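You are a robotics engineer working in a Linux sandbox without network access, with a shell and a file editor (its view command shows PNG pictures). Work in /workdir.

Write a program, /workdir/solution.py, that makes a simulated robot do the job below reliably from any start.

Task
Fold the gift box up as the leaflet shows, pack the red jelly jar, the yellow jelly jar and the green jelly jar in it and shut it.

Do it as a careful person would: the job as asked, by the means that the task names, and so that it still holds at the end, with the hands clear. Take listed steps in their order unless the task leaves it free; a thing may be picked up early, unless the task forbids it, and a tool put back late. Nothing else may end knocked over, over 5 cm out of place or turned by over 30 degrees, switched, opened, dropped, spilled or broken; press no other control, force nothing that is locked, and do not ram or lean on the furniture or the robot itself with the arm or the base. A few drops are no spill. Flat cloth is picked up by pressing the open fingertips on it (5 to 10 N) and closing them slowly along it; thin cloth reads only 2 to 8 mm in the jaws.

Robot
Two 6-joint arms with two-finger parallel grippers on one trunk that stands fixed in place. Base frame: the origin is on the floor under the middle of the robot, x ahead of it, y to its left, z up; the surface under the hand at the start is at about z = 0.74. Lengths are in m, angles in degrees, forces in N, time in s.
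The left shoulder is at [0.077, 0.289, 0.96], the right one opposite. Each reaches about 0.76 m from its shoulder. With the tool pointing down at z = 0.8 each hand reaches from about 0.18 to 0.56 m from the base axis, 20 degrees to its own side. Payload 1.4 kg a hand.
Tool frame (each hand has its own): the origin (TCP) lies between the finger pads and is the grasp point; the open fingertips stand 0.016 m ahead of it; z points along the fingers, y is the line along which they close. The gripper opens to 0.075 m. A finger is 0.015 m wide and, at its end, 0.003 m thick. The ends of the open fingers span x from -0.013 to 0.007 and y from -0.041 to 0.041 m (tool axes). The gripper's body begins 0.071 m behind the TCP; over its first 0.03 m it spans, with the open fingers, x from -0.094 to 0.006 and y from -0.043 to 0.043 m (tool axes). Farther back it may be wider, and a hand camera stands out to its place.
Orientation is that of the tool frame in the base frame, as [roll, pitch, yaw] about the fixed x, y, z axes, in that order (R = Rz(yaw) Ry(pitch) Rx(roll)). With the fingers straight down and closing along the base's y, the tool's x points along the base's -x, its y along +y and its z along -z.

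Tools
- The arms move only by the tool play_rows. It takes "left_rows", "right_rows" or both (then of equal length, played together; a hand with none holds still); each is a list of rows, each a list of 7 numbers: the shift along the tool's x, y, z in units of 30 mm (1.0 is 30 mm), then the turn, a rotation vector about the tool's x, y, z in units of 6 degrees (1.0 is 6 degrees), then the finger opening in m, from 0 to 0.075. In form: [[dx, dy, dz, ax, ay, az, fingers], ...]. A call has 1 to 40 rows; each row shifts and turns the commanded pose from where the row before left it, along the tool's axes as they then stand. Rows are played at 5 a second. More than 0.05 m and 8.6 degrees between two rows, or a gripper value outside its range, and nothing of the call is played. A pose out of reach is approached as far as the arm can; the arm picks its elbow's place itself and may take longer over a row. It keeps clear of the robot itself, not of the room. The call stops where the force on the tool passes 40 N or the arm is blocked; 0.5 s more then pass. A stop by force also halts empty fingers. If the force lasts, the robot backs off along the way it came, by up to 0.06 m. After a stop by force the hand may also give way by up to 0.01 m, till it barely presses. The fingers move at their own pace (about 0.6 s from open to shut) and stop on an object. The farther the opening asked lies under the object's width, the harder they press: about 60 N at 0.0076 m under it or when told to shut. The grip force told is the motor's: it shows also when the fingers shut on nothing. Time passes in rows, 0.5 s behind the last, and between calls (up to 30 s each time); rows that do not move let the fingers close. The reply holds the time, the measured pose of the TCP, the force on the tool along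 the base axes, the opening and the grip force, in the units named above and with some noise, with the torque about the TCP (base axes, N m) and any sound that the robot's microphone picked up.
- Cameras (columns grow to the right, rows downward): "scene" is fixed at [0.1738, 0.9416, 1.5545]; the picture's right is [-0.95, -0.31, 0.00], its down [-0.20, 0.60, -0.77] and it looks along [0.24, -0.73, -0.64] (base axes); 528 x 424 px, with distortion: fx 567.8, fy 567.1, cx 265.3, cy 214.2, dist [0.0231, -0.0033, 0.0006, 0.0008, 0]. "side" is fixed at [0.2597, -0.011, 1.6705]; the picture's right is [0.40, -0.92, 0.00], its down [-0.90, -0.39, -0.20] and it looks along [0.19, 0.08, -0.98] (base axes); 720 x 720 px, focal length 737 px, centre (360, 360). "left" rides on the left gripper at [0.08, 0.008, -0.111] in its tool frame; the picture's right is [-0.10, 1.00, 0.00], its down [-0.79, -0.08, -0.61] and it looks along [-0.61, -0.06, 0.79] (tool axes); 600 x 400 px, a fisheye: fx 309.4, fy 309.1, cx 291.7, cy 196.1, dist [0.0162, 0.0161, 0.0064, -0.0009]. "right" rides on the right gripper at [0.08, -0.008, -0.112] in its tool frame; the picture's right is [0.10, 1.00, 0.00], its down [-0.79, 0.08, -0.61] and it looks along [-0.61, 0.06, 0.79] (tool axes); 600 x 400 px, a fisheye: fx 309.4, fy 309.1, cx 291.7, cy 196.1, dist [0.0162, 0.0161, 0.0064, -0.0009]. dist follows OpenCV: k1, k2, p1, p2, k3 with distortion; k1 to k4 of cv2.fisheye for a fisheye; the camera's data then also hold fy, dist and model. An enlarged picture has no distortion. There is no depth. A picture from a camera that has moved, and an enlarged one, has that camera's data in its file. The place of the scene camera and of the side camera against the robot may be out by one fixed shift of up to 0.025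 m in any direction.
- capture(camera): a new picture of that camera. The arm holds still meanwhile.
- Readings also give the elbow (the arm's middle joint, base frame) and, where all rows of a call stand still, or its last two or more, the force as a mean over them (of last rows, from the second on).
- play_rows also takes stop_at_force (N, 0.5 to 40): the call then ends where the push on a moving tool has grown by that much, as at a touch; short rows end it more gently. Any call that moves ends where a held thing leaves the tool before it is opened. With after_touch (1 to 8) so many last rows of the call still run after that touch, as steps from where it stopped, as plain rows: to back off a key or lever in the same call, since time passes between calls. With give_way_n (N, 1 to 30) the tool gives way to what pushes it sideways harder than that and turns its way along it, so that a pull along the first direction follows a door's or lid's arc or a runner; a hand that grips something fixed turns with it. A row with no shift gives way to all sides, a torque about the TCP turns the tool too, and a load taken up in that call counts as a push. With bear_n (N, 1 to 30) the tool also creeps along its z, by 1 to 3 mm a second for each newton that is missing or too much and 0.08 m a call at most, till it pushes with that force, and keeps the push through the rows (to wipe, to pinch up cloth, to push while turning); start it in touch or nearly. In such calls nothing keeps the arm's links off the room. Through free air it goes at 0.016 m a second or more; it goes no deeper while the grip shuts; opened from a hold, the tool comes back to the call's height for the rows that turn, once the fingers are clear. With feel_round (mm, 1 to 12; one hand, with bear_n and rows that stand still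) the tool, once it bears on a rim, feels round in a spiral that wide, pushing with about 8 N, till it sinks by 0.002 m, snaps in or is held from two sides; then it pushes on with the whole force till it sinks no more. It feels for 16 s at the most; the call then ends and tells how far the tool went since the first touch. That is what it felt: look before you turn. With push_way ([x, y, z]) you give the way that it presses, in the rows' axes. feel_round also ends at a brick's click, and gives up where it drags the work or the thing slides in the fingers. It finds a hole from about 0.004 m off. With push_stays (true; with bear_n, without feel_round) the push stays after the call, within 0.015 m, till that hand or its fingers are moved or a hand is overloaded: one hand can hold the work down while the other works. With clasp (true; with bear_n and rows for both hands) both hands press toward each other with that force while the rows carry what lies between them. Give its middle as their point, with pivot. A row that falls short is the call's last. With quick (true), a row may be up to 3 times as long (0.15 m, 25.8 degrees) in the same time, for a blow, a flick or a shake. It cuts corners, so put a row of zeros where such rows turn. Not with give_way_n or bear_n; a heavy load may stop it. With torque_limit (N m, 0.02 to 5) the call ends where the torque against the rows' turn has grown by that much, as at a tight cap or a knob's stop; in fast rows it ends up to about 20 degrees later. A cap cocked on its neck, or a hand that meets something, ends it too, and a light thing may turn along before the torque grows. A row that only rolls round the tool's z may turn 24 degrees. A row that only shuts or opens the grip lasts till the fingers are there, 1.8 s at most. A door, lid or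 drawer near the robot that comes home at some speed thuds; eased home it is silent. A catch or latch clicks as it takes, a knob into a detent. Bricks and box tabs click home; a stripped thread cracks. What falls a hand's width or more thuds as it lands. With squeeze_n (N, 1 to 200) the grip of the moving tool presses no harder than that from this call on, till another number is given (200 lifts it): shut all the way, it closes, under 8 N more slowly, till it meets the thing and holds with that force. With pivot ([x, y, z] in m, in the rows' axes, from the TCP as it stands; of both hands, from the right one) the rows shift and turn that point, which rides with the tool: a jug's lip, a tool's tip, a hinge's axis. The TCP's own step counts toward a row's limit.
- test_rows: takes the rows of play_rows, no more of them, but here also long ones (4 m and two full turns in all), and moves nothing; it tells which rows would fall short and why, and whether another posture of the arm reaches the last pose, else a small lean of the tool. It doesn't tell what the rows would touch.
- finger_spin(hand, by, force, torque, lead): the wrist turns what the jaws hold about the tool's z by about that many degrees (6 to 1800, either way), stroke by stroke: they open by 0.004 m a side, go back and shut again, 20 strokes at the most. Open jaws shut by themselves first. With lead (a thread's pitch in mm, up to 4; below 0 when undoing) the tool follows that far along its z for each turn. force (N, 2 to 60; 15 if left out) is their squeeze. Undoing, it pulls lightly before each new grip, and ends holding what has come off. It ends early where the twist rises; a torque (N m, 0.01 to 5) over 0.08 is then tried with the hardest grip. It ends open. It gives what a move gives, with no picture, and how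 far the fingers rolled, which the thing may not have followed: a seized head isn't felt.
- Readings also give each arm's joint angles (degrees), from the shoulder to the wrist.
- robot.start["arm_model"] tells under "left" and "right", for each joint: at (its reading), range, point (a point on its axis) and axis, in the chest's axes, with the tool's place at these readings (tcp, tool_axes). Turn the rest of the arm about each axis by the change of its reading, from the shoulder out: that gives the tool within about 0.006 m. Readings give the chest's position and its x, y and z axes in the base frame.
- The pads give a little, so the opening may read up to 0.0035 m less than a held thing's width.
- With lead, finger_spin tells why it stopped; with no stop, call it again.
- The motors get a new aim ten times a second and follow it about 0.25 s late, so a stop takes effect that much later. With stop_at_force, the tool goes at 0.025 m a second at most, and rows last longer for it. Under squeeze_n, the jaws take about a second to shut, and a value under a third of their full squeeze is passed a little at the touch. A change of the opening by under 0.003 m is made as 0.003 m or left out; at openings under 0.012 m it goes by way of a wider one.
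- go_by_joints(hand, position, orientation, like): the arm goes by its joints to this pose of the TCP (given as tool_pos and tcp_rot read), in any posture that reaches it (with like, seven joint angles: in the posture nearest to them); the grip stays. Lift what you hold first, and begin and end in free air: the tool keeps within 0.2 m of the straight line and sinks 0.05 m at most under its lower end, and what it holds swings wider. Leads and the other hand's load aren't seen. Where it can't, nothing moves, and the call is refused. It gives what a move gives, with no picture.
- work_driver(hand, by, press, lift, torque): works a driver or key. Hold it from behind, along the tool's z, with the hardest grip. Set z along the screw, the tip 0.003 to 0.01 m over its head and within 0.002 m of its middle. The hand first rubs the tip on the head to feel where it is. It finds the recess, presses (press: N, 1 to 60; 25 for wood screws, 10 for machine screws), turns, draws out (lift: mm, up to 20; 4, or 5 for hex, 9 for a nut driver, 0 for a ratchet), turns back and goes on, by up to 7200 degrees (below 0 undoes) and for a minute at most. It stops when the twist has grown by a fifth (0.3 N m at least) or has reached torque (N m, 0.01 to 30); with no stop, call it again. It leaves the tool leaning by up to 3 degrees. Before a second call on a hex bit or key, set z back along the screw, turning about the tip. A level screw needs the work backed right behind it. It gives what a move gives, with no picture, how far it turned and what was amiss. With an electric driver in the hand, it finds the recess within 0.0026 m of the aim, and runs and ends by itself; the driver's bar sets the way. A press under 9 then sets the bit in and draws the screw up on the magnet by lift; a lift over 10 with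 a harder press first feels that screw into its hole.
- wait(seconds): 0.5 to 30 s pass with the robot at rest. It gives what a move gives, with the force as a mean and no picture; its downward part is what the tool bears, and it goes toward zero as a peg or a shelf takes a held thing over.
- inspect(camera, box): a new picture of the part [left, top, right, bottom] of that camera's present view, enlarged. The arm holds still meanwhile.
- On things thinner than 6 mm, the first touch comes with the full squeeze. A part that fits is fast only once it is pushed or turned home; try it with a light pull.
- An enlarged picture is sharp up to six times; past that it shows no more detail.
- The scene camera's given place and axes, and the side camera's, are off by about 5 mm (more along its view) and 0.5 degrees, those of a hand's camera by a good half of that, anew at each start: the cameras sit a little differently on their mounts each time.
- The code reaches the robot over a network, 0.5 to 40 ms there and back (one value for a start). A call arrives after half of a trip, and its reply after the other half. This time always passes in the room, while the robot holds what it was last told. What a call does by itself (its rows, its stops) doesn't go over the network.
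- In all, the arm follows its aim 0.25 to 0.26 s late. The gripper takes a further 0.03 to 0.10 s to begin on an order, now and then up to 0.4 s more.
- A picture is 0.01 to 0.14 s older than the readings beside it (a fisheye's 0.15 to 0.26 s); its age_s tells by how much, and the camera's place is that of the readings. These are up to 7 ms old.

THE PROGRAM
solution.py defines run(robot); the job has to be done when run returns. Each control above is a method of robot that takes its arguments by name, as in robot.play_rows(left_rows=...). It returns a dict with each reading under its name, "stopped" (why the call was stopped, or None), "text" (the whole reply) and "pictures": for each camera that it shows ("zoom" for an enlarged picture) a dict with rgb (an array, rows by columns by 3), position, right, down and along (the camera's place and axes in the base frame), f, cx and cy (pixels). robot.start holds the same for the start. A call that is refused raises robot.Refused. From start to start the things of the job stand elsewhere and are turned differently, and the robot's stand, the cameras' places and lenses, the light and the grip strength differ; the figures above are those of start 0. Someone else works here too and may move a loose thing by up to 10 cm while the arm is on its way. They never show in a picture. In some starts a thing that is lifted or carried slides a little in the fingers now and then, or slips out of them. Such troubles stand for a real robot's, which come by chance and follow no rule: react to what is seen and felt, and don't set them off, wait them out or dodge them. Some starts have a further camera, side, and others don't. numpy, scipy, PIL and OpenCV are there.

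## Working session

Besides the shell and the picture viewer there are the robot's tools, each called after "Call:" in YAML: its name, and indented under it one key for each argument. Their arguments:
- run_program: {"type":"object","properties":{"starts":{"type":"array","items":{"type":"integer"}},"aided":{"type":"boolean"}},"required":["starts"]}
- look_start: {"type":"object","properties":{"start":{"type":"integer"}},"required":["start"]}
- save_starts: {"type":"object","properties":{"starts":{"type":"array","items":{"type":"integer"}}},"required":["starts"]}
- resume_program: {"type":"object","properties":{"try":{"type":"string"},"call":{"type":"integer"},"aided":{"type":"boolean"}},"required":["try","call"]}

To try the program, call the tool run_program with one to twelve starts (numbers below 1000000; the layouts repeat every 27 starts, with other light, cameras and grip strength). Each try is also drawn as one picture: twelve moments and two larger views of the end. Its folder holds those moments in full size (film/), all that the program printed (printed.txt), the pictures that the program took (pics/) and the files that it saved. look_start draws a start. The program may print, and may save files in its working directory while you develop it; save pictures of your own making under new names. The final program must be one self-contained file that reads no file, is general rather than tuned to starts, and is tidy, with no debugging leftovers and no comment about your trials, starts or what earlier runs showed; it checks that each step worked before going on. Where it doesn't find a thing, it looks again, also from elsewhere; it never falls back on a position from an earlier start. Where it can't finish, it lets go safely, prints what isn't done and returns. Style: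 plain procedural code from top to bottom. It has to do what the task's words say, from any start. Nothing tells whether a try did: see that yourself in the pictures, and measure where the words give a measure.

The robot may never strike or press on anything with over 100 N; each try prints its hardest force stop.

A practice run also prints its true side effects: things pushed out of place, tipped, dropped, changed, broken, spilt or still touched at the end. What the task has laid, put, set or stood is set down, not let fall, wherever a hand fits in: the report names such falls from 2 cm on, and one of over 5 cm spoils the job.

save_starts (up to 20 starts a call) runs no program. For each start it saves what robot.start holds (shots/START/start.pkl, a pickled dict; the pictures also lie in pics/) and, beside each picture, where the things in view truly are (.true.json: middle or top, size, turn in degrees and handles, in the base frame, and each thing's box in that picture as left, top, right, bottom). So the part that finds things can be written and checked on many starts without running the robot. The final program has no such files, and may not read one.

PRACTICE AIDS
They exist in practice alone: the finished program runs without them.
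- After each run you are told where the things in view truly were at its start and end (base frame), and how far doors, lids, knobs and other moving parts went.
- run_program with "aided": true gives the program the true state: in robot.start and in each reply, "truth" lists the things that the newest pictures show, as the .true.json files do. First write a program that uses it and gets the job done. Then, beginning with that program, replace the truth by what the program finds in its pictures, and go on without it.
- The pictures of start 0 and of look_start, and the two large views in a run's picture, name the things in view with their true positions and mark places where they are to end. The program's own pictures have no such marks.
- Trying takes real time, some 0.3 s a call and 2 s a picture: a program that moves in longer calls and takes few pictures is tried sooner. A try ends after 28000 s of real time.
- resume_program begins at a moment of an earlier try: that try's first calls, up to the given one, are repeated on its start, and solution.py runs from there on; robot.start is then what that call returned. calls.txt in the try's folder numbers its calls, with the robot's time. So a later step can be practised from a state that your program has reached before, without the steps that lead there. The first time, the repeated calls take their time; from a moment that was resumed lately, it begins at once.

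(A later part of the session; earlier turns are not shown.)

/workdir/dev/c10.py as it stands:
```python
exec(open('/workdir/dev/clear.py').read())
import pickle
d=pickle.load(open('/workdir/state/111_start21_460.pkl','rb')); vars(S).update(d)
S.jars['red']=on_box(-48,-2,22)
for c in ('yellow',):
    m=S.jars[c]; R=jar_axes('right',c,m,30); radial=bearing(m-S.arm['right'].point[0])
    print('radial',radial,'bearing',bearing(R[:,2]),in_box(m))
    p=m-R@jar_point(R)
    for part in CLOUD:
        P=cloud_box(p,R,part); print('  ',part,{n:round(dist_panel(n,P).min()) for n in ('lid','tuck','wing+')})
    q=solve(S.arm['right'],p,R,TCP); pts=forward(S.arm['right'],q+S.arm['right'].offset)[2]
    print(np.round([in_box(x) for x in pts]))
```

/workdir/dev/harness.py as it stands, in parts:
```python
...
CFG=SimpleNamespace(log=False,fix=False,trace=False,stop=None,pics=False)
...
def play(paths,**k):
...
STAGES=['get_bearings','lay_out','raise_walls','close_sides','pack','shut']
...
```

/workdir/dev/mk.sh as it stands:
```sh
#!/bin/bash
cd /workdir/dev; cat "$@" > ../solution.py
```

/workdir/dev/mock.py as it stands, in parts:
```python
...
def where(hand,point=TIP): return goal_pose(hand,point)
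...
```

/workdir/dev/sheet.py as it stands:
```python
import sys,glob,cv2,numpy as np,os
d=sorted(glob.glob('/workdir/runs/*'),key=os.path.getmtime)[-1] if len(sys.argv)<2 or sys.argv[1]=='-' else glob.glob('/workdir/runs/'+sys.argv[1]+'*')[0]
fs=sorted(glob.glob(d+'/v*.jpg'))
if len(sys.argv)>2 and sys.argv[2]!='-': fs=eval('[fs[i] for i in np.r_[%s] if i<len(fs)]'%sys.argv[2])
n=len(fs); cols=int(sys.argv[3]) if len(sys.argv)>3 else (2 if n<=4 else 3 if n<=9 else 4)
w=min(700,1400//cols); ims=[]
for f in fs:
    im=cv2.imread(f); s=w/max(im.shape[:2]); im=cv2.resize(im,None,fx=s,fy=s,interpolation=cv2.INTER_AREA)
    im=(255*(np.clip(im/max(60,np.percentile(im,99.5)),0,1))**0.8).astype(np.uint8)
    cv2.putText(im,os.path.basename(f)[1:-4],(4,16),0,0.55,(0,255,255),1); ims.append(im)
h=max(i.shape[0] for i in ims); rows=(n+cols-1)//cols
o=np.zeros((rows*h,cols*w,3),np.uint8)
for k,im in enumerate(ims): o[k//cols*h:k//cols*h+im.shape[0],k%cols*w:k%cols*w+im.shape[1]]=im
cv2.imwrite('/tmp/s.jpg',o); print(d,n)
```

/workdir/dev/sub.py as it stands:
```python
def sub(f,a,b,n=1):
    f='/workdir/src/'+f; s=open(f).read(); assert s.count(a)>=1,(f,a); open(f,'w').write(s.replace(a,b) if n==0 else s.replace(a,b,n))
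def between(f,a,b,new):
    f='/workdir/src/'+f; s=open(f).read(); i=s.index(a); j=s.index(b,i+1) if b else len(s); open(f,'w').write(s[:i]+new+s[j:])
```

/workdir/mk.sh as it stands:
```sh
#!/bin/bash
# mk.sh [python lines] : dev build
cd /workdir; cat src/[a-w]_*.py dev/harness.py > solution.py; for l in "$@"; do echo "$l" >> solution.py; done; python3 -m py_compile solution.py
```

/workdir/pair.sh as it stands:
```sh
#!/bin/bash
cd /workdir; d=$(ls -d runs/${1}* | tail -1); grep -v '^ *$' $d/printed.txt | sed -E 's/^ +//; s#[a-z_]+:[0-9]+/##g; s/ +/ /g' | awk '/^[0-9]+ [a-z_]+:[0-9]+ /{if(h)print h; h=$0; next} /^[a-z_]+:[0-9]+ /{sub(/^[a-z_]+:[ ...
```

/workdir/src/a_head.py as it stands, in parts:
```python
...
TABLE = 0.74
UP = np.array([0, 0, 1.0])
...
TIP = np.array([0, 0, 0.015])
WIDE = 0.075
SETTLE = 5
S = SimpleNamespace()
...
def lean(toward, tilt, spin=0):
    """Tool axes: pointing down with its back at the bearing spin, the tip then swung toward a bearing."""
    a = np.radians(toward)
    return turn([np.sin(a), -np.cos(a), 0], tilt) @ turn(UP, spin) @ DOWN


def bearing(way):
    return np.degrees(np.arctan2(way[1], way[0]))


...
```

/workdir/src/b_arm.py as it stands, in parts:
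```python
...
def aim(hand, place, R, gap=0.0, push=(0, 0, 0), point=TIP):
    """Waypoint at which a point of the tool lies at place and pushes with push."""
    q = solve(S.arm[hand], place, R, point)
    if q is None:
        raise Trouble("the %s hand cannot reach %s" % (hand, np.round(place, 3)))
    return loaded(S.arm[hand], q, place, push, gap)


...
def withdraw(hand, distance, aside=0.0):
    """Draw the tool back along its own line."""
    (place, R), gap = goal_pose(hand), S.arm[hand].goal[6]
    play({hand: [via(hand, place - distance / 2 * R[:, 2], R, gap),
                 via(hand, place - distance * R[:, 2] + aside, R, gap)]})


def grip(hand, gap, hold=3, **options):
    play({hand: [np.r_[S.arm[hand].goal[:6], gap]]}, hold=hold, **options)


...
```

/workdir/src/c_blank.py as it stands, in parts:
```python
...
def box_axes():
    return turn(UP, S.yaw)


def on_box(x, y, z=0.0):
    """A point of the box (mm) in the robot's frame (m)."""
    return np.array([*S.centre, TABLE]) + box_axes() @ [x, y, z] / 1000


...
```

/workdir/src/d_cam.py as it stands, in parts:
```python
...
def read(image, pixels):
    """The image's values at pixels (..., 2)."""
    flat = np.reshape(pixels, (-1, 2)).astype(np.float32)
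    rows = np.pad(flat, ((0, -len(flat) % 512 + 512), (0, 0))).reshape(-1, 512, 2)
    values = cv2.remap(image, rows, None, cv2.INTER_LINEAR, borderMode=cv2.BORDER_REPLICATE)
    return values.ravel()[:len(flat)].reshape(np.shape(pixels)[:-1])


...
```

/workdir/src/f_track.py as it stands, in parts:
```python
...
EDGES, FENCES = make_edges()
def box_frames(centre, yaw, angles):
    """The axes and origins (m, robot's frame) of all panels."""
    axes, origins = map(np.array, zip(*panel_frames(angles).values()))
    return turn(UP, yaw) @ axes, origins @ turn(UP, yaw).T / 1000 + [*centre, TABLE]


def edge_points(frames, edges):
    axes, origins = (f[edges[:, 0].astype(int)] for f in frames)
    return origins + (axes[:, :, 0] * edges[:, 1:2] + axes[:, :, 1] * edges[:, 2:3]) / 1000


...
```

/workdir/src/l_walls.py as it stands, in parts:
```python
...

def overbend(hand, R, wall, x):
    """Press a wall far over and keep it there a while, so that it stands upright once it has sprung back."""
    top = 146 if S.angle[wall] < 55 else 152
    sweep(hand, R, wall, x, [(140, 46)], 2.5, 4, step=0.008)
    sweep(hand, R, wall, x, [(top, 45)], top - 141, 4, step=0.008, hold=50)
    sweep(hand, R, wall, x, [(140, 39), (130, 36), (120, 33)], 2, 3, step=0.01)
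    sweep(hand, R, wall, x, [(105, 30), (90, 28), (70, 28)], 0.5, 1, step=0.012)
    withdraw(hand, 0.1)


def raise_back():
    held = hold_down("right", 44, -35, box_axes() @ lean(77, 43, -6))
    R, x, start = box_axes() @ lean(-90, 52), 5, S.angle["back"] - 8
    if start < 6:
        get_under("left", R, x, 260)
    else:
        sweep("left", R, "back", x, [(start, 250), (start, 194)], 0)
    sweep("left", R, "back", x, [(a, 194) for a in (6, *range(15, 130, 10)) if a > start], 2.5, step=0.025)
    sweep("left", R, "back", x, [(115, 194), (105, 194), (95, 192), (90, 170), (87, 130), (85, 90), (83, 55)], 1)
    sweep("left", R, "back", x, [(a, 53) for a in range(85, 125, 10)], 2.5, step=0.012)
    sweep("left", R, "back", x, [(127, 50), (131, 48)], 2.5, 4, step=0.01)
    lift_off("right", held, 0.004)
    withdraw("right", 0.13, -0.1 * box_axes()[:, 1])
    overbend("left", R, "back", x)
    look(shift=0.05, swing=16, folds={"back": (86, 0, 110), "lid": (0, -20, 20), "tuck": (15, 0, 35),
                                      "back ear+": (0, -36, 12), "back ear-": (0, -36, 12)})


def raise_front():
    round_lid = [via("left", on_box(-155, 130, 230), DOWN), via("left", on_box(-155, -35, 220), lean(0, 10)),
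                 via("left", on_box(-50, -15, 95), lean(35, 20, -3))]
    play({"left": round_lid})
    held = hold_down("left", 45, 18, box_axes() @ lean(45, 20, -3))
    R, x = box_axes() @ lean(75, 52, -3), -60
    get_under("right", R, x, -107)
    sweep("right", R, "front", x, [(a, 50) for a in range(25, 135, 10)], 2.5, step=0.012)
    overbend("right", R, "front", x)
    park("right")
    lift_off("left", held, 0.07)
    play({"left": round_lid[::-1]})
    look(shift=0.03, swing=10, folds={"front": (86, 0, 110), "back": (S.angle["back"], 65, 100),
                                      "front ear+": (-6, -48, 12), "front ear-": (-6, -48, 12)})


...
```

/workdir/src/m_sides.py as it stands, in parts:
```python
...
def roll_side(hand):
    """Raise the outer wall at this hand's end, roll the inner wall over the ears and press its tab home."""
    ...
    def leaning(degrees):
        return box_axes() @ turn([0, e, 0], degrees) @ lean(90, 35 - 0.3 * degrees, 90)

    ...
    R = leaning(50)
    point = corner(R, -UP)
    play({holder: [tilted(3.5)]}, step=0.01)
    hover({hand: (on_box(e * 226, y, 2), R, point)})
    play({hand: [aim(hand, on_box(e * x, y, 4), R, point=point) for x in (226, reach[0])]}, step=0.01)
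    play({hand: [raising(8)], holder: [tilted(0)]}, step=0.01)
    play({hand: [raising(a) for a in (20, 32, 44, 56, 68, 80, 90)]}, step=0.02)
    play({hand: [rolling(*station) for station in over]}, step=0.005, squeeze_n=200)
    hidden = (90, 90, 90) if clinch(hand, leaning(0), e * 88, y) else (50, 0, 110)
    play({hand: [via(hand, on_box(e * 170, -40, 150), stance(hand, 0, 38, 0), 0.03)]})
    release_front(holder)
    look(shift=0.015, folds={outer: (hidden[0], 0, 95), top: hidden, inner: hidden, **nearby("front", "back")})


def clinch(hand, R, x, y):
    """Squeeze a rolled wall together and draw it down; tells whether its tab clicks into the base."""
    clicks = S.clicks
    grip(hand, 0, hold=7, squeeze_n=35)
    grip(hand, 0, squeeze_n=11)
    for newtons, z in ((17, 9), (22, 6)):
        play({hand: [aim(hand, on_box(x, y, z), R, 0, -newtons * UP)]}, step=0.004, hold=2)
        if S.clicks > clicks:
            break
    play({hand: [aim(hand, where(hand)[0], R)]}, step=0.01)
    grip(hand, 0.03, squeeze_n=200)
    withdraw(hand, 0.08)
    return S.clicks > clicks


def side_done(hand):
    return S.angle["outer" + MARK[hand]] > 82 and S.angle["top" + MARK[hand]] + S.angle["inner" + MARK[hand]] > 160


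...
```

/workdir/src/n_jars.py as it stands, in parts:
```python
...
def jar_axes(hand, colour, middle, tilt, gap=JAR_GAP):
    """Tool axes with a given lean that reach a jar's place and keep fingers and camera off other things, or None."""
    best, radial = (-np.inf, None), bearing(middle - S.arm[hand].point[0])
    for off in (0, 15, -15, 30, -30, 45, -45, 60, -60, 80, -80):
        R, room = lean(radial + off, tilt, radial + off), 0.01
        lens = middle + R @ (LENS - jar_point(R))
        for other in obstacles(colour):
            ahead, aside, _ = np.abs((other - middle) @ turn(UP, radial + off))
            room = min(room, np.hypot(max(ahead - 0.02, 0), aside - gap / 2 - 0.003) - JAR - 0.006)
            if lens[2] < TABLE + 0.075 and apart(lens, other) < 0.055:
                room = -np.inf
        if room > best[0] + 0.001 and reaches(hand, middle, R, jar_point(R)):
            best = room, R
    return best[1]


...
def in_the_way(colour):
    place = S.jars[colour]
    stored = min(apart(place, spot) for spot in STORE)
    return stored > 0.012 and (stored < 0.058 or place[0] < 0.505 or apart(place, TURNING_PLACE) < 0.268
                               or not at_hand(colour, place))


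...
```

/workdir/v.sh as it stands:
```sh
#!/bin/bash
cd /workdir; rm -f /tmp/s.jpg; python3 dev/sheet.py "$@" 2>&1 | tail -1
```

Call:
resume_program:
  try: "111_start26"
  call: 376
  aided: true

```text
start 26: the program ran to its end; ended at 789 s after 100 calls; force stops 0; side effects: none; picture: runs/114_start26/film.png
truly, at the start (base frame, m): gift box middle [0.438, 0.107, 0.741], turned 45.0 degrees; red jelly jar middle [0.297, -0.134, 0.761], turned -21.0 degrees; gift box inside top [0.435, 0.11, 0.742], turned 45.0 degrees; yellow jelly jar middle [0.401, -0.128, 0.761], turned -118.0 degrees; green jelly jar middle [0.334, -0.242, 0.761], turned 156.0 degrees; gift box left back ear middle [0.305, 0.084, 0.741], turned to -0.0 degrees (shut 90.0, open 0.0); gift box left lid wing middle [0.252, 0.147, 0.741], turned to -0.0 degrees (shut 90.0, open 0.0); gift box back wall middle [0.382, 0.164, 0.741], turned to 0.0 degrees (shut 90.0, open 0.0); gift box left outer wall middle [0.353, 0.022, 0.741], turned to 0.0 degrees (shut 90.0, open 0.0); gift box lid middle [0.326, 0.22, 0.741], turned to -0.0 degrees (shut 90.0, open 0.0); gift box left wall top middle [0.331, 0.0, 0.741], turned to -0.0 degrees (shut 90.0, open 0.0); gift box left inner wall middle [0.309, -0.021, 0.741], turned to -0.0 degrees (shut 90.0, open 0.0); gift box left front ear middle [0.415, -0.027, 0.741], turned to -0.0 degrees (shut 90.0, open 0.0); gift box tuck flap middle [0.273, 0.273, 0.741], turned to 0.0 degrees (shut 90.0, open 0.0); gift box front wall middle [0.494, 0.051, 0.741], turned to -0.0 degrees (shut 90.0, open 0.0); gift box right back ear middle [0.461, 0.241, 0.741], turned to -0.0 degrees (shut 90.0, open 0.0)
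truly, at the end (base frame, m): gift box middle [0.419, 0.037, 0.741], turned -89.0 degrees; red jelly jar middle [0.588, -0.119, 0.761], turned -52.0 degrees; gift box inside top [0.423, 0.037, 0.742], turned -89.0 degrees; yellow jelly jar middle [0.514, -0.185, 0.761], turned -131.0 degrees; green jelly jar middle [0.576, -0.18, 0.761], turned 157.0 degrees; gift box left wall top middle [0.417, 0.165, 0.789], turned to 37.3 degrees (shut 90.0, open 0.0); gift box left inner wall middle [0.417, 0.139, 0.803], turned to 67.4 degrees (shut 90.0, open 0.0); gift box left lid wing middle [0.484, 0.142, 0.849], turned to 1.3 degrees (shut 90.0, open 0.0); gift box left front ear middle [0.386, 0.125, 0.77], turned to 89.4 degrees (shut 90.0, open 0.0); gift box left outer wall middle [0.417, 0.146, 0.764], turned to 51.2 degrees (shut 90.0, open 0.0); gift box right inner wall middle [0.422, -0.145, 0.742], turned to -0.0 degrees (shut 90.0, open 0.0); gift box left back ear middle [0.451, 0.127, 0.771], turned to 86.9 degrees (shut 90.0, open 0.0); gift box right wall top middle [0.421, -0.114, 0.741], turned to 0.0 degrees (shut 90.0, open 0.0); gift box right lid wing middle [0.488, -0.066, 0.849], turned to 0.2 degrees (shut 90.0, open 0.0); gift box right front ear middle [0.389, -0.05, 0.77], turned to 93.0 degrees (shut 90.0, open 0.0); gift box right outer wall middle [0.421, -0.083, 0.741], turned to 0.3 degrees (shut 90.0, open 0.0)
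truly, parts that move: gift box left back ear turns from 90 (shut) to 0 (open) degrees: -0 at the start, -6.4 to 172 on the way, 86.9 at the end; gift box left lid wing turns from 90 (shut) to 0 (open) degrees: -0 at the start, -0 to 4.6 on the way, 1.3 at the end; gift box back wall turns from 90 (shut) to 0 (open) degrees: 0 at the start, -0.1 to 143.6 on the way, 81.3 at the end; gift box left outer wall turns from 90 (shut) to 0 (open) degrees: 0 at the start, -0.1 to 90 on the way, 51.2 at the end; gift box lid turns from 90 (shut) to 0 (open) degrees: -0 at the start, -0.1 to 9.3 on the way, 0.3 at the end; gift box left wall top turns from 90 (shut) to 0 (open) degrees: -0 at the start, -0 to 67.4 on the way, 37.3 at the end; gift box left inner wall turns from 90 (shut) to 0 (open) degrees: -0 at the start, -0 to 114.7 on the way, 67.4 at the end; gift box left front ear turns from 90 (shut) to 0 (open) degrees: -0 at the start, -9.6 to 167.9 on the way, 89.4 at the end
bkE-=90 outer-=90 top-=66 inner-=110 | c [423.  38.] -89.7 l F[-0. -2.  2.] o20.4
      449 clinch:1382 l [-89.  -3.  13.] lag[7. 4. 2.] F[ 0. -2. -0.] o5.6
      roll_side:1373/clinch:1382 inner-=115 | c [423.  40.] -89.6 TILT 1 l F[ 0. -2. -0.] o5.6
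      451 clinch:1383 l [-89.  -3.  13.] lag[8. 4. 2.] F[ 0. -2.  1.] o5.9
      roll_side:1373/clinch:1383  | c [423.  40.] -89.6 l F[ 0. -2.  1.] o5.9
      453 clinch:1385 l [-88.  -3.   7.] lag[14. 38. 19.] F[ 3. -1. 12.] o5.9
      roll_side:1373/clinch:1385  | c [423.  40.] -89.6 l F[ 3. -1. 12.] o5.9
      455 clinch:1385 l [-89.  -5.   3.] lag[18. 47. 23.] F[-1.  0. 21.] o6.3
      roll_side:1373/clinch:1385 inner-=113 | c [423.  40.] -89.4 l F[-1.  0. 21.] o6.3
      457 clinch:1388 l [-88.  -2.   6.] lag[1. 3. 3.] F[-2. -0.  0.] o5.9
      roll_side:1373/clinch:1388  | c [423.  39.] -89.6 l F[-2. -0.  0.] o5.9
      459 clinch:1389 l [-87.   0.   7.] lag[2. 5. 4.] F[-0. -0. -1.] o30.3
      roll_side:1373/clinch:1389 top-=60 inner-=107 | c [424.  39.] -89.5 l F[-0. -0. -1.] o30.3
      461 withdraw:300 l [-89. -52.  69.] lag[-0. -1.  0.] F[ 2. -1. -0.] o30.0
      clinch:1390/withdraw:300 bkE-=87 outer-=57 top-=38 inner-=69 | c [422.  39.] -89.4 l F[ 2. -1. -0.] o30.0
      463 roll_side:1374 l [-171.  -39.  153.] lag[-1.  1.  3.] F[ 0. -1.  0.] o30.0
      close_sides:1776/roll_side:1374 outer-=51 | c [422.  39.] -89.3 l F[ 0. -1.  0.] o30.0
      465 release_front:1256 r [ 60. -53.  37.] lag[-1.  3.  2.] F[ 1.  0. -0.] o35.5
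      roll_side:1375/release_front:1256 fr=85 | c [422.  39.] -89.3 r F[ 1.  0. -0.] o35.5
      467 release_front:1257 r [ 61. -53.  88.] lag[-0.  2.  2.] F[ 0. -1. -1.] o35.5
      roll_side:1375/release_front:1257  | c [422.  39.] -89.3 r F[ 0. -1. -1.] o35.5
      469 withdraw:300 r [112. -53. 153.] lag[2. 3. 3.] F[-0.  1. -0.] o35.5
      release_front:1258/withdraw:300  | c [422.  39.] -89.3 r F[-0.  1. -0.] o35.5
      471 watch:773 l [-143.  -58.  235.] lag[ 1. -1.  1.] F[ 2. -0.  0.] o74.7 r [145. -59. 234.] lag[ 2. -1. -0.] F[1. 1. 1.] o74.7
      look:783/watch:773  | c [422.  39.] -89.3 l F[ 2. -0.  0.] o74.7 r F[1. 1. 1.] o74.7
      475 park:350 l [-362. -161.  236.] lag[ 1. -7.  1.] F[1. 2. 0.] o0.0 r [ 436. -161.  237.] lag[-1. -4.  2.] F[-0. -0.  0.] o0.0
      watch:776/park:350  | c [422.  39.] -89.3 l F[1. 2. 0.] o0.0 r F[-0. -0.  0.] o0.0
#29 roll_side  | c [422.  39.] -89.3 |  | err [ 0.1 -0.4] 0.1 frE-+4 bkE-+8 top-+17 inner--17 sh 0.98 
      @476 t789
```

```bash
cd /workdir && ./pair.sh 114
```

```text
resumed 111_start26_376 682.8_261.9_398.2_993.1_266.7_-397.5_994.9 682.8_261.8_398.3_992.7_266.4_-397.5_994.7
377 hold_front:1244 l [-58. -50. 244.] lag[0. 3. 4.] F[0. 1. 0.] o40.0 || | c [423. 39.] -89.1
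379 hover:328 l [-58. -53. 119.] lag[-0. 0. 1.] F[-1. -0. 0.] o40.0 || | c [423. 39.] -89.1
381 hover:329 l [-58. -53. 75.] lag[-0. 1. 1.] F[-0. 1. 1.] o40.0 || | c [423. 39.] -89.1
383 hold_front:1246 l [-58. -54. 40.] lag[0. 0. 1.] F[1. 0. 0.] o40.0 || | c [423. 39.] -89.0
385 hold_front:1247 l [-57. -53. 39.] lag[1. 1. 0.] F[-1. 0. 3.] o1.5 || fr=89 bk=83 | c [422. 38.] -89.4
387 place_box:1274 l [-59. -54. 39.] lag[1. 2. 2.] F[0. 1. 2.] o1.5 || | c [410. 88.] -89.9
389 release_front:1256 l [-61. -55. 37.] lag[-1. 1. 0.] F[-1. -1. 1.] o35.5 || fr=85 | c [410. 88.] -89.8
391 release_front:1257 l [-62. -54. 89.] lag[-2. 2. 2.] F[1. 0. 1.] o35.5 || | c [410. 88.] -89.8
393 withdraw:300 l [-111. -55. 154.] lag[-3. 1. 4.] F[ 2. -0. -1.] o35.5 || | c [410. 88.] -89.8
395 watch:773 l [-145. -57. 236.] lag[-1. 0. 1.] F[1. 1. 1.] o75.1 r [141. -57. 238.] lag[-3. 0. 4.] F[-0. -1. -0.] o75.1 || | c [410. 88.] -89.9
399 park:350 l [-317. -144. 238.] lag[-2. -2. 3.] F[-2. -1. -1.] o0.0 r [ 485. -146. 237.] lag[-0. -4. 2.] F[ 0. -1. 0.] o0.0 || | c [410. 88.] -89.8
#27 place_box | c [410. 88.] -89.8 | | err [ 1.6 -1.6] -0.0 sh 0.98 
@400 t707
401 hold_front:1244 l [-58. -51. 244.] lag[-0. 2. 4.] F[-2. 0. -0.] o40.0 || | c [410. 88.] -89.8
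403 hover:328 l [-59. -53. 119.] lag[-1. 1. 1.] F[1. 0. 0.] o40.0 || | c [410. 88.] -89.8
405 hover:329 l [-59. -53. 73.] lag[-1. 1. -1.] F[ 0. -0. 0.] o40.0 || | c [410. 88.] -89.8
407 hold_front:1246 l [-58. -54. 39.] lag[0. 0. 0.] F[-1. -0. 1.] o40.0 || | c [410. 88.] -89.8
409 hold_front:1247 l [-56. -53. 39.] lag[ 2. 0. -0.] F[-1. -1. 0.] o1.5 || fr=89 | c [412. 87.] -90.2
411 place_box:1274 l [-58. -50. 40.] lag[2. 5. 3.] F[-1. 2. 2.] o1.5 || | c [424. 39.] -89.6 TILT 1
413 release_front:1256 l [-58. -50. 39.] lag[2. 6. 3.] F[-2. 0. 0.] o34.4 || fr=85 bk=81 | c [424. 39.] -90.0
415 release_front:1257 l [-60. -52. 89.] lag[1. 3. 3.] F[-0. 0. -1.] o34.4 || | c [424. 39.] -89.9
417 withdraw:300 l [-111. -53. 154.] lag[-1. 2. 4.] F[-1. -0. -0.] o34.4 || | c [424. 39.] -89.9
419 watch:773 l [-144. -57. 236.] lag[-0. 1. 2.] F[1. 0. 0.] o75.1 r [141. -55. 237.] lag[-2. 3. 3.] F[ 0. -0. 1.] o75.1 || | c [424. 39.] -89.9
423 park:350 l [-366. -156. 236.] lag[-1. -4. 1.] F[0. 1. 0.] o0.0 r [ 435. -156. 237.] lag[ 0. -4. 2.] F[ 2. -0. 1.] o0.0 || | c [424. 39.] -89.9
#28 place_box | c [424. 39.] -89.9 | | err [ 1.3 -1.2] 0.1 sh 0.98 
@424 t731
425 hold_front:1244 r [ 57. -51. 242.] lag[-1. 3. 2.] F[-1. -0. 0.] o40.0 || | c [424. 38.] -89.9
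427 hover:328 r [ 57. -53. 120.] lag[-1. 1. 1.] F[0. 0. 0.] o40.0 || | c [424. 39.] -89.9
429 hover:329 r [ 58. -54. 73.] lag[-0. -0. -0.] F[0. 0. 1.] o40.0 || | c [424. 39.] -89.9
431 hold_front:1246 r [ 58. -54. 39.] lag[-0. 0. 0.] F[ 1. -2. 1.] o40.0 || | c [424. 39.] -89.9
433 hold_front:1247 r [ 57. -54. 39.] lag[-1. 0. -0.] F[-0. 1. -0.] o1.5 || fr=90 | c [422. 39.] -89.5
435 roll_side:1367 r [ 63. -52. 43.] lag[2. 2. 0.] F[-0. 1. -1.] o1.5 || outer+=3 | c [424. 35.] -90.1 TILT 3
437 hover:328 l [-226. 3. 66.] lag[0. 2. 1.] F[-1. 0. -0.] o0.0 || lid=-2 | c [424. 35.] -90.6 TILT 3
439 hover:329 l [-226. 2. 11.] lag[0. 1. 0.] F[-1. -0. 1.] o0.0 || | c [424. 35.] -90.6 TILT 3
441 roll_side:1369 l [-201. 5. 7.] lag[-3. 4. -0.] F[ 1. 2. -1.] o0.0 || | c [425. 32.] -90.4 TILT 3
443 roll_side:1370 l [-200. -4. 12.] lag[-4. 4. -1.] F[1. 2. 0.] o0.0 r [ 61. -52. 40.] lag[-0. 3. 4.] F[-1. -3. 4.] o1.5 || outer+=1 outer-=6 top-=6 inner-=6 | c [423. 33.] -90.0
445 roll_side:1371 l [-95. 2. 98.] lag[-2. 1. -1.] F[ 2. 1. -1.] o0.0 || lid=-0 outer-=82 | c [423. 34.] -90.0
447 roll_side:1372 l [-91. -2. 14.] lag[5. 4. 2.] F[-0. -2. 2.] o20.4 || frE-=90 bkE-=90 outer-=90 top-=66 inner-=110 | c [423. 38.] -89.7
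449 clinch:1382 l [-89. -3. 13.] lag[7. 4. 2.] F[ 0. -2. -0.] o5.6 || inner-=115 | c [423. 40.] -89.6 TILT 1
451 clinch:1383 l [-89. -3. 13.] lag[8. 4. 2.] F[ 0. -2. 1.] o5.9 || | c [423. 40.] -89.6
453 clinch:1385 l [-88. -3. 7.] lag[14. 38. 19.] F[ 3. -1. 12.] o5.9 || | c [423. 40.] -89.6
455 clinch:1385 l [-89. -5. 3.] lag[18. 47. 23.] F[-1. 0. 21.] o6.3 || inner-=113 | c [423. 40.] -89.4
457 clinch:1388 l [-88. -2. 6.] lag[1. 3. 3.] F[-2. -0. 0.] o5.9 || | c [423. 39.] -89.6
459 clinch:1389 l [-87. 0. 7.] lag[2. 5. 4.] F[-0. -0. -1.] o30.3 || top-=60 inner-=107 | c [424. 39.] -89.5
461 withdraw:300 l [-89. -52. 69.] lag[-0. -1. 0.] F[ 2. -1. -0.] o30.0 || bkE-=87 outer-=57 top-=38 inner-=69 | c [422. 39.] -89.4
463 roll_side:1374 l [-171. -39. 153.] lag[-1. 1. 3.] F[ 0. -1. 0.] o30.0 || outer-=51 | c [422. 39.] -89.3
465 release_front:1256 r [ 60. -53. 37.] lag[-1. 3. 2.] F[ 1. 0. -0.] o35.5 || fr=85 | c [422. 39.] -89.3
467 release_front:1257 r [ 61. -53. 88.] lag[-0. 2. 2.] F[ 0. -1. -1.] o35.5 || | c [422. 39.] -89.3
469 withdraw:300 r [112. -53. 153.] lag[2. 3. 3.] F[-0. 1. -0.] o35.5 || | c [422. 39.] -89.3
471 watch:773 l [-143. -58. 235.] lag[ 1. -1. 1.] F[ 2. -0. 0.] o74.7 r [145. -59. 234.] lag[ 2. -1. -0.] F[1. 1. 1.] o74.7 || | c [422. 39.] -89.3
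475 park:350 l [-362. -161. 236.] lag[ 1. -7. 1.] F[1. 2. 0.] o0.0 r [ 436. -161. 237.] lag[-1. -4. 2.] F[-0. -0. 0.] o0.0 || | c [422. 39.] -89.3
#29 roll_side | c [422. 39.] -89.3 | | err [ 0.1 -0.4] 0.1 frE-+4 bkE-+8 top-+17 inner--17 sh 0.98 
@476 t789
```

```bash
cd /workdir && for d in runs/109_* runs/111_* runs/104_*; do echo "== $d"; grep -E "raise_back|raise_front|fold_ears|straighten|roll_side|click|place_box" $d/printed.txt | grep -v "held thing" | python3 -c "
import sys,re
out=[]
for l in sys.stdin:
    if 'click' in l: out.append('CLICK@'+re.findall(r'(\w+:\d+) \[',l)[0]); continue
    m=re.match(r'#\d+ (\w+) ([^|]*)\|',l)
    if m:
        b=re.findall(r'\b((?:bk|fr|top[+-])=\S+)',m[2]); e=re.findall(r' (bk[+-]\d+)',l.split('err')[-1]); out.append(m[1][:7]+':'+','.join(b+e))
print(' '.join(out))"; done
```

```text
== runs/109_start1
raise_b:bk=86 raise_f:fr=87 place_b:bk=83 fold_ea:bk=68 place_b: fold_ea:bk=66 straigh:bk=87 CLICK@clinch:1379 roll_si:fr=90,top-=91 CLICK@clinch:1379 roll_si:bk=89,top+=92 place_b:
== runs/109_start10
raise_b:bk=85 raise_f:fr=89 place_b:bk=82 fold_ea:bk=70 place_b: fold_ea:bk=66 straigh:bk=86 CLICK@clinch:1379 roll_si:top-=91 place_b: CLICK@clinch:1379 roll_si:bk=89,top+=92 place_b:
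== runs/109_start5
raise_b:bk=86 raise_f:fr=85 place_b:bk=83 fold_ea:bk=70 place_b: fold_ea:bk=65 straigh:bk=87 CLICK@clinch:1379 roll_si:fr=90,top-=90 CLICK@clinch:1379 roll_si:bk=90,top+=90 place_b:
== runs/109_start6
raise_b:bk=87 raise_f:fr=87 place_b:bk=83 fold_ea:bk=70 place_b: fold_ea:bk=65 straigh:bk=87 CLICK@clinch:1379 roll_si:top-=89 CLICK@clinch:1379 roll_si:bk=89,top+=89 place_b:fr=91
== runs/111_start16
raise_b:bk=85 raise_f:fr=87 place_b:bk=81 fold_ea:bk=68 place_b: fold_ea:bk=66 straigh:bk=85 CLICK@clinch:1385 roll_si:fr=90,bk=88,top-=90 CLICK@clinch:1385 roll_si:top+=90 place_b:
== runs/111_start18
raise_b:bk=86 raise_f:fr=89 place_b:bk=82 fold_ea:bk=70 place_b: fold_ea:bk=65 straigh:bk=86 CLICK@clinch:1385 roll_si:top-=89 CLICK@clinch:1385 roll_si:bk=89,top+=89 place_b:
== runs/111_start21
raise_b:bk=86 raise_f:fr=90 place_b:bk=82 fold_ea:bk=71 place_b: fold_ea:bk=67 straigh:bk=87 CLICK@clinch:1385 roll_si:top-=90 CLICK@clinch:1385 roll_si:bk=89,top+=91 place_b:
== runs/111_start23
raise_b:bk=87 raise_f:fr=87 place_b:bk=84 fold_ea:bk=66 place_b: fold_ea: straigh:bk=88 CLICK@clinch:1385 roll_si:fr=90,top-=90 CLICK@clinch:1385 roll_si:top+=89 place_b:
== runs/111_start24
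raise_b:bk=87 raise_f:fr=87 place_b:bk=83 fold_ea:bk=71 place_b: fold_ea:bk=67 straigh:bk=87 CLICK@clinch:1385 roll_si:top-=88 CLICK@clinch:1385 roll_si:bk=90,top+=88 place_b:fr=90
== runs/111_start25
raise_b:bk=85 raise_f:fr=87 place_b:bk=80 fold_ea:bk=69 place_b: fold_ea:bk=63 straigh:bk=85 CLICK@clinch:1385 roll_si:fr=90,bk=88,top-=91 CLICK@clinch:1385 roll_si:top+=90 place_b:
== runs/111_start26
raise_b:bk=84 raise_f:fr=85 place_b:bk=80 fold_ea:bk=66 place_b: fold_ea:bk=62 straigh:bk=85 roll_si:fr=89,bk=83,top-=80 roll_si:top-=82 CLICK@roll_side:1372 roll_si:bk=88,top-=86 roll_si:
== runs/104_start1
raise_b:bk=87 raise_f:fr=87 place_b:bk=85 fold_ea:fr=87,bk=74,bk+19
== runs/104_start10
raise_b:bk=86 raise_f:fr=89 place_b: fold_ea:bk=82 fold_ea:bk=73 place_b: fold_ea:bk=70 straigh:bk+4 straigh:bk=78,bk+4 roll_si:bk=73,top-=32,bk+3 roll_si:bk=77,top-=27,bk+3 roll_si:bk=82,top-=97,bk+3
== runs/104_start5
raise_b:bk=86 raise_f:fr=88 place_b:bk=83 fold_ea:bk=70 fold_ea:bk=68,bk+4 straigh:bk=82 roll_si:bk=69,top-=32 roll_si:fr=89,top-=22,bk+3
== runs/104_start6
raise_b:bk=86 raise_f:fr=87 place_b: fold_ea:bk=82 fold_ea:bk=86 fold_ea:
== runs/104_start7
raise_b:bk=86 raise_f:fr=88 place_b:bk=83 fold_ea:bk=79 fold_ea:bk=69 place_b: fold_ea:bk=66 straigh: straigh: straigh: straigh:
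```

```bash
cd /workdir && sed -n 20,30p runs/111_start26/printed.txt | cut -c1-200; python3 - <<'E'
exec(open('/workdir/dev/sub.py').read())
sub('l_walls.py','''def overbend(hand, R, wall, x):
    """Press a wall far over and keep it there a while, so that it stands upright once it has sprung back."""
    top = 146 if S.angle[wall] < 55 else 152
''','''def overbend(hand, R, wall, x, top):
    """Press a wall far over and keep it there a while, so that it stands upright once it has sprung back."""
    top = top if S.angle[wall] < 55 else 152
''')
sub('l_walls.py','overbend("left", R, "back", x)','overbend("left", R, "back", x, 149)')
sub('l_walls.py','overbend("right", R, "front", x)','overbend("right", R, "front", x, 146)')
sub('n_jars.py','stored < 0.058','stored < 0.075')
sub('n_jars.py','''    best, radial = (-np.inf, None), bearing(middle - S.arm[hand].point[0])
''','''    best, radial = (-np.inf, None), bearing(middle - S.arm[hand].point[0])
    card = edge_points(box_frames(S.centre, S.yaw, S.angle), EDGES)
''')
sub('n_jars.py','''        if room > best[0] + 0.001 and reaches''','''        if (np.linalg.norm((card - lens)[:, :2], axis=1) < 0.04)[card[:, 2] > max(lens[2] - 0.04, TABLE + 0.03)].any():
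            room = -np.inf
        if room > best[0] + 0.001 and reaches''')
E
python3 dev/c10.py; ./mk.sh "CFG.stop=lambda: side_done('right')"
```

```text
      @206 t323
#18 crimp tuck=15 | c [421.  43.] 0.6 |  | err [ 1.1 -0.8] 0.1  sh 0.97 
      @220 t349
#19 crimp fr=9 | c [423.  47.] 0.5 |  | err [ 0.9 -0.3] 0.3  sh 0.93 
      @233 t375
#20 raise_back bk=84 tuck=17 | c [424.  33.] -0.9 | bkE+=-0 | err [ 3.8 -0.7] 0.3  sh 0.96 
      @258 t429
#21 raise_front fr=85 | c [423.  36.] -1.8 | frE+=-2 | err [3.4 0.1] 0.2  sh 0.92 
      @281 t482
      @281 t482
#22 place_box bk=80 | c [411.  92.] -90.4 |  | err [ 1.1 -2. ] 0.1  sh 0.99 
radial 12.459692455740816 bearing 92.45969245574082 [227.951 179.153  21.5  ]
   finger {'lid': 129, 'tuck': 133, 'wing+': 103}
   plate {'lid': 106, 'tuck': 109, 'wing+': 66}
   cam {'lid': 281, 'tuck': 282, 'wing+': 236}
   body {'lid': 135, 'tuck': 139, 'wing+': 93}
[[ 336. -342.  179.]
 [ 334. -323.  220.]
 [ 302.  -74.  302.]
 [ 270.  174.  267.]
 [ 265.  217.  195.]
 [ 252.  178.  163.]]
```

Call:
resume_program:
  try: "111_start26"
  call: 233
  aided: true

```text
start 26: the program ran to its end; ended at 793 s after 195 calls; force stops 0; side effects: none; picture: runs/115_start26/film.png
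truly, at the start (base frame, m): gift box middle [0.438, 0.107, 0.741], turned 45.0 degrees; red jelly jar middle [0.297, -0.134, 0.761], turned -21.0 degrees; gift box inside top [0.435, 0.11, 0.742], turned 45.0 degrees; yellow jelly jar middle [0.401, -0.128, 0.761], turned -118.0 degrees; green jelly jar middle [0.334, -0.242, 0.761], turned 156.0 degrees; gift box left back ear middle [0.305, 0.084, 0.741], turned to -0.0 degrees (shut 90.0, open 0.0); gift box left lid wing middle [0.252, 0.147, 0.741], turned to -0.0 degrees (shut 90.0, open 0.0); gift box back wall middle [0.382, 0.164, 0.741], turned to 0.0 degrees (shut 90.0, open 0.0); gift box left outer wall middle [0.353, 0.022, 0.741], turned to 0.0 degrees (shut 90.0, open 0.0); gift box lid middle [0.326, 0.22, 0.741], turned to -0.0 degrees (shut 90.0, open 0.0); gift box left wall top middle [0.331, 0.0, 0.741], turned to -0.0 degrees (shut 90.0, open 0.0); gift box left inner wall middle [0.309, -0.021, 0.741], turned to -0.0 degrees (shut 90.0, open 0.0); gift box left front ear middle [0.415, -0.027, 0.741], turned to -0.0 degrees (shut 90.0, open 0.0); gift box tuck flap middle [0.273, 0.273, 0.741], turned to 0.0 degrees (shut 90.0, open 0.0); gift box front wall middle [0.494, 0.051, 0.741], turned to -0.0 degrees (shut 90.0, open 0.0); gift box right back ear middle [0.461, 0.241, 0.741], turned to -0.0 degrees (shut 90.0, open 0.0)
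truly, at the end (base frame, m): gift box middle [0.425, 0.038, 0.741], turned -88.0 degrees; red jelly jar middle [0.588, -0.119, 0.761], turned -52.0 degrees; gift box inside top [0.429, 0.038, 0.742], turned -88.0 degrees; yellow jelly jar middle [0.514, -0.185, 0.761], turned -131.0 degrees; green jelly jar middle [0.576, -0.18, 0.761], turned 157.0 degrees; gift box left lid wing middle [0.473, 0.144, 0.85], turned to 1.2 degrees (shut 90.0, open 0.0); gift box left wall top middle [0.422, 0.127, 0.799], turned to 88.2 degrees (shut 90.0, open 0.0); gift box left front ear middle [0.393, 0.126, 0.769], turned to 89.4 degrees (shut 90.0, open 0.0); gift box left outer wall middle [0.422, 0.129, 0.77], turned to 89.5 degrees (shut 90.0, open 0.0); gift box left inner wall middle [0.422, 0.124, 0.771], turned to 91.1 degrees (shut 90.0, open 0.0); gift box left back ear middle [0.451, 0.128, 0.769], turned to 89.4 degrees (shut 90.0, open 0.0); gift box right lid wing middle [0.479, -0.064, 0.85], turned to 0.2 degrees (shut 90.0, open 0.0); gift box tuck flap middle [0.469, 0.04, 0.924], turned to 16.6 degrees (shut 90.0, open 0.0); gift box right wall top middle [0.427, -0.05, 0.799], turned to 91.0 degrees (shut 90.0, open 0.0); cross bar middle [0.358, 0.739, 0.748], turned 0.0 degrees; gift box right front ear middle [0.398, -0.051, 0.769], turned to 89.4 degrees (shut 90.0, open 0.0)
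truly, parts that move: gift box left back ear turns from 90 (shut) to 0 (open) degrees: -0 at the start, -14.9 to 170.8 on the way, 89.4 at the end; gift box left lid wing turns from 90 (shut) to 0 (open) degrees: -0 at the start, -0 to 4.7 on the way, 1.2 at the end; gift box back wall turns from 90 (shut) to 0 (open) degrees: 0 at the start, -0.1 to 147.9 on the way, 89.3 at the end; gift box left outer wall turns from 90 (shut) to 0 (open) degrees: 0 at the start, 0 to 89.8 on the way, 89.5 at the end; gift box lid turns from 90 (shut) to 0 (open) degrees: -0 at the start, -0.1 to 9.4 on the way, 0.6 at the end; gift box left wall top turns from 90 (shut) to 0 (open) degrees: -0 at the start, -0 to 99.4 on the way, 88.2 at the end; gift box left inner wall turns from 90 (shut) to 0 (open) degrees: -0 at the start, -0 to 105.7 on the way, 91.1 at the end; gift box left front ear turns from 90 (shut) to 0 (open) degrees: -0 at the start, -12.1 to 167.8 on the way, 89.4 at the end
resumed 111_start26_233 374.8_264.1_401.1_996.6_267.1_-397.4_994.2 374.8_264.3_400.9_996.3_266.9_-397.3_994.1
#20 raise_back bk=88 tuck=17 | c [423.  35.] -1.2 | bkE+=-0 | err [ 3.9 -0.3] 0.2  sh 0.95 
      @258 t429
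#21 raise_front fr=85 | c [422.  37.] -2.5 |  | err [3.1 0. ] 0.3  sh 0.95 
      @281 t482
      @281 t482
#22 place_box bk=83 | c [412.  91.] -90.7 |  | err [ 1.6 -2.1] 0.1  sh 0.98 
      @294 t509
#23 fold_ears bk=68 frE+=93 bkE+=92 | c [415.  92.] -90.9 |  | err [ 1.4 -1.4] 0.1  sh 0.98 
      @321 t568
#24 place_box  | c [423.  38.] -90.0 |  | err [ 1.  -1.2] 0.1  sh 0.99 
      @334 t592
#25 fold_ears bk=65 frE-=93 bkE-=94 | c [422.  38.] -89.5 |  | err [ 1.1 -0.2] 0.1  sh 0.98 
      @361 t651
#26 straighten_back bk=88 | c [421.  39.] -89.1 |  | err [ 0.8 -0.5] 0.1  sh 0.97 
      @376 t684
   ! 391 close_sides:1779/roll_side:1373/clinch:1385 ['heard: click']
#27 roll_side fr=89 frE-=89 bkE-=89 outer-=90 top-=88 inner-=91 | c [424.  38.] -89.2 |  | err [1.2 0.3] 0.1 frE-+4 bkE-+5 sh 0.97 
      @402 t739
   ! 417 close_sides:1779/roll_side:1373/clinch:1385 ['heard: click']
#28 roll_side frE+=89 outer+=90 top+=91 inner+=88 | c [428.  40.] -88.7 |  | err [ 1.4 -0.8] 0.1 top+-4 frE-+4 sh 0.97 
      @428 t793
```

```bash
cd /workdir && python3 - <<'E'
exec(open('/workdir/dev/sub.py').read())
between('m_sides.py','def clinch(','def side_done','''def clinch(hand, x):
    """Squeeze a rolled wall together and draw it down; if its tab doesn't click, press on its top with the palm."""
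    clicks, R = S.clicks, box_axes() @ lean(90, 35, 90)
    grip(hand, 0, hold=7, squeeze_n=35)
    play({hand: [aim(hand, on_box(x, -4, 9), R, 0, -17 * UP)]}, step=0.004, hold=2, squeeze_n=11)
    play({hand: [aim(hand, where(hand)[0], R)]}, step=0.01)
    if S.clicks == clicks:
        R = box_axes() @ lean(90, 49, 90)
        play({hand: [aim(hand, on_box(x, -33, 66), R, point=PALM)]}, step=0.008, squeeze_n=4)
        for newtons in (10, 18, 26):
            if S.clicks == clicks:
                play({hand: [aim(hand, on_box(x, -33, 59), R, 0, -newtons * UP, PALM)]}, step=0.004, hold=2)
        play({hand: [aim(hand, on_box(x, -33, 66), R, point=PALM)]}, step=0.01)
    grip(hand, 0.03, squeeze_n=200)
    withdraw(hand, 0.08)
    return S.clicks > clicks


''')
sub('m_sides.py','clinch(hand, leaning(0), e * 88, y)','clinch(hand, e * 88)')
sub('m_sides.py','''    grip(hand, 0, hold=7, squeeze_n=35)
''','''    grip(hand, 0, hold=7, squeeze_n=35)
    grip(hand, 0, squeeze_n=11)
''')
sub('m_sides.py','step=0.004, hold=2, squeeze_n=11)','step=0.004, hold=2)')
sub('a_head.py','WIDE = 0.075','PALM = np.array([0.007, 0, -0.068])\nWIDE = 0.075')
E
grep -n "def clinch" -A22 src/m_sides.py | head -5
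cat > dev/x9.py <<'E'
_clinch=clinch
def clinch(*a):
    CFG.trace=CFG.log=CFG.pics=True; CFG.half=0.16; CFG.at=(-80,0,40); play({a[0]:[S.arm[a[0]].goal]})
    try: return _clinch(*a)
    finally: CFG.trace=False; CFG.log=False
def x(): roll_side('left'); print(' '*2100); raise SystemExit
STAGES[3]='x'
E
./mk.sh "$(cat dev/x9.py)"
```

```text
103:def clinch(hand, x):
104-    """Squeeze a rolled wall together and draw it down; if its tab doesn't click, press on its top with the palm."""
105-    clicks, R = S.clicks, box_axes() @ lean(90, 35, 90)
106-    grip(hand, 0, hold=7, squeeze_n=35)
107-    grip(hand, 0, squeeze_n=11)
```

Call:
resume_program:
  try: "114_start26"
  call: 424
  aided: true

```text
start 26: the program ran to its end; ended at 796 s after 44 calls; force stops 0; side effects: none; picture: runs/116_start26/film.png
truly, at the start (base frame, m): gift box middle [0.438, 0.107, 0.741], turned 45.0 degrees; red jelly jar middle [0.297, -0.134, 0.761], turned -21.0 degrees; gift box inside top [0.435, 0.11, 0.742], turned 45.0 degrees; yellow jelly jar middle [0.401, -0.128, 0.761], turned -118.0 degrees; green jelly jar middle [0.334, -0.242, 0.761], turned 156.0 degrees; gift box left back ear middle [0.305, 0.084, 0.741], turned to -0.0 degrees (shut 90.0, open 0.0); gift box left lid wing middle [0.252, 0.147, 0.741], turned to -0.0 degrees (shut 90.0, open 0.0); gift box back wall middle [0.382, 0.164, 0.741], turned to 0.0 degrees (shut 90.0, open 0.0); gift box left outer wall middle [0.353, 0.022, 0.741], turned to 0.0 degrees (shut 90.0, open 0.0); gift box lid middle [0.326, 0.22, 0.741], turned to -0.0 degrees (shut 90.0, open 0.0); gift box left wall top middle [0.331, 0.0, 0.741], turned to -0.0 degrees (shut 90.0, open 0.0); gift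 box left inner wall middle [0.309, -0.021, 0.741], turned to -0.0 degrees (shut 90.0, open 0.0); gift box left front ear middle [0.415, -0.027, 0.741], turned to -0.0 degrees (shut 90.0, open 0.0); gift box tuck flap middle [0.273, 0.273, 0.741], turned to 0.0 degrees (shut 90.0, open 0.0); gift box front wall middle [0.494, 0.051, 0.741], turned to -0.0 degrees (shut 90.0, open 0.0); gift box right back ear middle [0.461, 0.241, 0.741], turned to -0.0 degrees (shut 90.0, open 0.0)
truly, at the end (base frame, m): gift box middle [0.42, 0.036, 0.741], turned -90.0 degrees; red jelly jar middle [0.588, -0.119, 0.761], turned -52.0 degrees; gift box inside top [0.424, 0.036, 0.742], turned -90.0 degrees; yellow jelly jar middle [0.514, -0.185, 0.761], turned -131.0 degrees; green jelly jar middle [0.576, -0.18, 0.761], turned 157.0 degrees; gift box left wall top middle [0.419, 0.168, 0.785], turned to 37.2 degrees (shut 90.0, open 0.0); gift box left inner wall middle [0.419, 0.143, 0.801], turned to 69.3 degrees (shut 90.0, open 0.0); gift box left lid wing middle [0.486, 0.141, 0.849], turned to 1.3 degrees (shut 90.0, open 0.0); gift box left front ear middle [0.388, 0.125, 0.77], turned to 89.4 degrees (shut 90.0, open 0.0); gift box left outer wall middle [0.419, 0.147, 0.762], turned to 45.9 degrees (shut 90.0, open 0.0); gift box right inner wall middle [0.421, -0.146, 0.742], turned to -0.0 degrees (shut 90.0, open 0.0); gift box left back ear middle [0.453, 0.129, 0.771], turned to 80.4 degrees (shut 90.0, open 0.0); gift box right wall top middle [0.421, -0.115, 0.741], turned to 0.0 degrees (shut 90.0, open 0.0); gift box right lid wing middle [0.488, -0.067, 0.849], turned to 0.2 degrees (shut 90.0, open 0.0); gift box right front ear middle [0.389, -0.051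, 0.77], turned to 93.0 degrees (shut 90.0, open 0.0); gift box right outer wall middle [0.421, -0.084, 0.741], turned to 0.4 degrees (shut 90.0, open 0.0)
truly, parts that move: gift box left back ear turns from 90 (shut) to 0 (open) degrees: -0 at the start, -0 to 95 on the way, 80.4 at the end; gift box left lid wing turns from 90 (shut) to 0 (open) degrees: -0 at the start, -0 to 1.5 on the way, 1.3 at the end; gift box back wall turns from 90 (shut) to 0 (open) degrees: 0 at the start, 0 to 84.9 on the way, 81.4 at the end; gift box left outer wall turns from 90 (shut) to 0 (open) degrees: 0 at the start, 0 to 90 on the way, 45.9 at the end; gift box lid turns from 90 (shut) to 0 (open) degrees: -0 at the start, -0 to 1.5 on the way, 0.2 at the end; gift box left wall top turns from 90 (shut) to 0 (open) degrees: -0 at the start, -0 to 65.8 on the way, 37.2 at the end; gift box left inner wall turns from 90 (shut) to 0 (open) degrees: -0 at the start, -0 to 116.1 on the way, 69.3 at the end; gift box left front ear turns from 90 (shut) to 0 (open) degrees: -0 at the start, -0 to 92.8 on the way, 89.4 at the end
08 | c [433.  36.] -90.9 l F[-0. -1. -1.] o30.3
      459 withdraw:301 l [-89. -26.  68.] lag[-1.  0. -2.] F[-0. -0. -1.] o30.3
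      clinch:1395/withdraw:301 fr=90 bkE-=87 outer-=59 top-=39 inner-=74 | c [423.  38.] -89.7 l F[-0. -0. -1.] o30.3
#29 roll_side fr=85 bkE-=80 outer-=46 inner-=69 | c [423.  38.] -90.0 |  | err [ 0.4 -0.5] 0.3 frE-+4 bkE-+15 top-+22 inner--21 sh 0.98 
      @468 t796
```

```bash
cd /workdir && ./pair.sh 116; ./v.sh 116 3:9 3
```

```text
resumed 114_start26_424 730.7_262.0_398.8_992.7_265.8_-398.1_995.2 730.8_261.9_398.7_992.5_265.8_-398.1_995.1
437 clinch:1981 l [-91. -2. 14.] lag[6. 5. 2.] F[-0. -1. 1.] o19.6 || fr=90 frE-=90 bkE-=90 outer-=90 top-=64 inner-=112 | c [423. 38.] -89.9
439 clinch:1383 l [-89. -1. 13.] lag[7. 5. 2.] F[-1. -2. 1.] o5.6 || inner-=116 | c [423. 39.] -89.6
441 clinch:1384 l [-89. -1. 13.] lag[7. 5. 1.] F[-2. -3. 2.] o5.9 || | c [423. 39.] -89.6
443 clinch:1385 l [-88. -2. 7.] lag[15. 39. 19.] F[ 2. -1. 13.] o5.9 || | c [423. 39.] -89.7
445 clinch:1386 l [-87. 1. 8.] lag[1. 3. 2.] F[-2. 0. -1.] o5.9 || | c [426. 39.] -90.0
447 clinch:1389 l [-84. 27. 11.] lag[ 4. -7. -6.] F[-2. -2. 3.] o6.3 || | c [445. 34.] -91.8 TILT 4
449 clinch:1392 l [-83. 32. 8.] lag[13. 14. 14.] F[-8. 1. 22.] o6.3 || fr=85 | c [446. 34.] -91.6 TILT 1
451 clinch:1392 l [-83. 32. 8.] lag[20. 28. 25.] F[-4. 0. 28.] o6.3 || | c [446. 34.] -91.6 TILT 1
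453 clinch:1392 l [-84. 29. 4.] lag[25. 40. 31.] F[-3. 1. 27.] o6.3 || | c [446. 34.] -91.6 TILT 1
455 clinch:1393 l [-85. 31. 12.] lag[ 3. -3. -5.] F[-1. -2. -1.] o6.3 || | c [444. 36.] -91.8
457 clinch:1394 l [-84. 38. 19.] lag[4. 4. 2.] F[-0. -1. -1.] o30.3 || fr=88 top-=57 inner-=108 | c [433. 36.] -90.9
459 withdraw:301 l [-89. -26. 68.] lag[-1. 0. -2.] F[-0. -0. -1.] o30.3 || fr=90 bkE-=87 outer-=59 top-=39 inner-=74 | c [423. 38.] -89.7
#29 roll_side fr=85 bkE-=80 outer-=46 inner-=69 | c [423. 38.] -90.0 | | err [ 0.4 -0.5] 0.3 frE-+4 bkE-+15 top-+22 inner--21 sh 0.98 
@468 t796
/workdir/runs/116_start26 6
```

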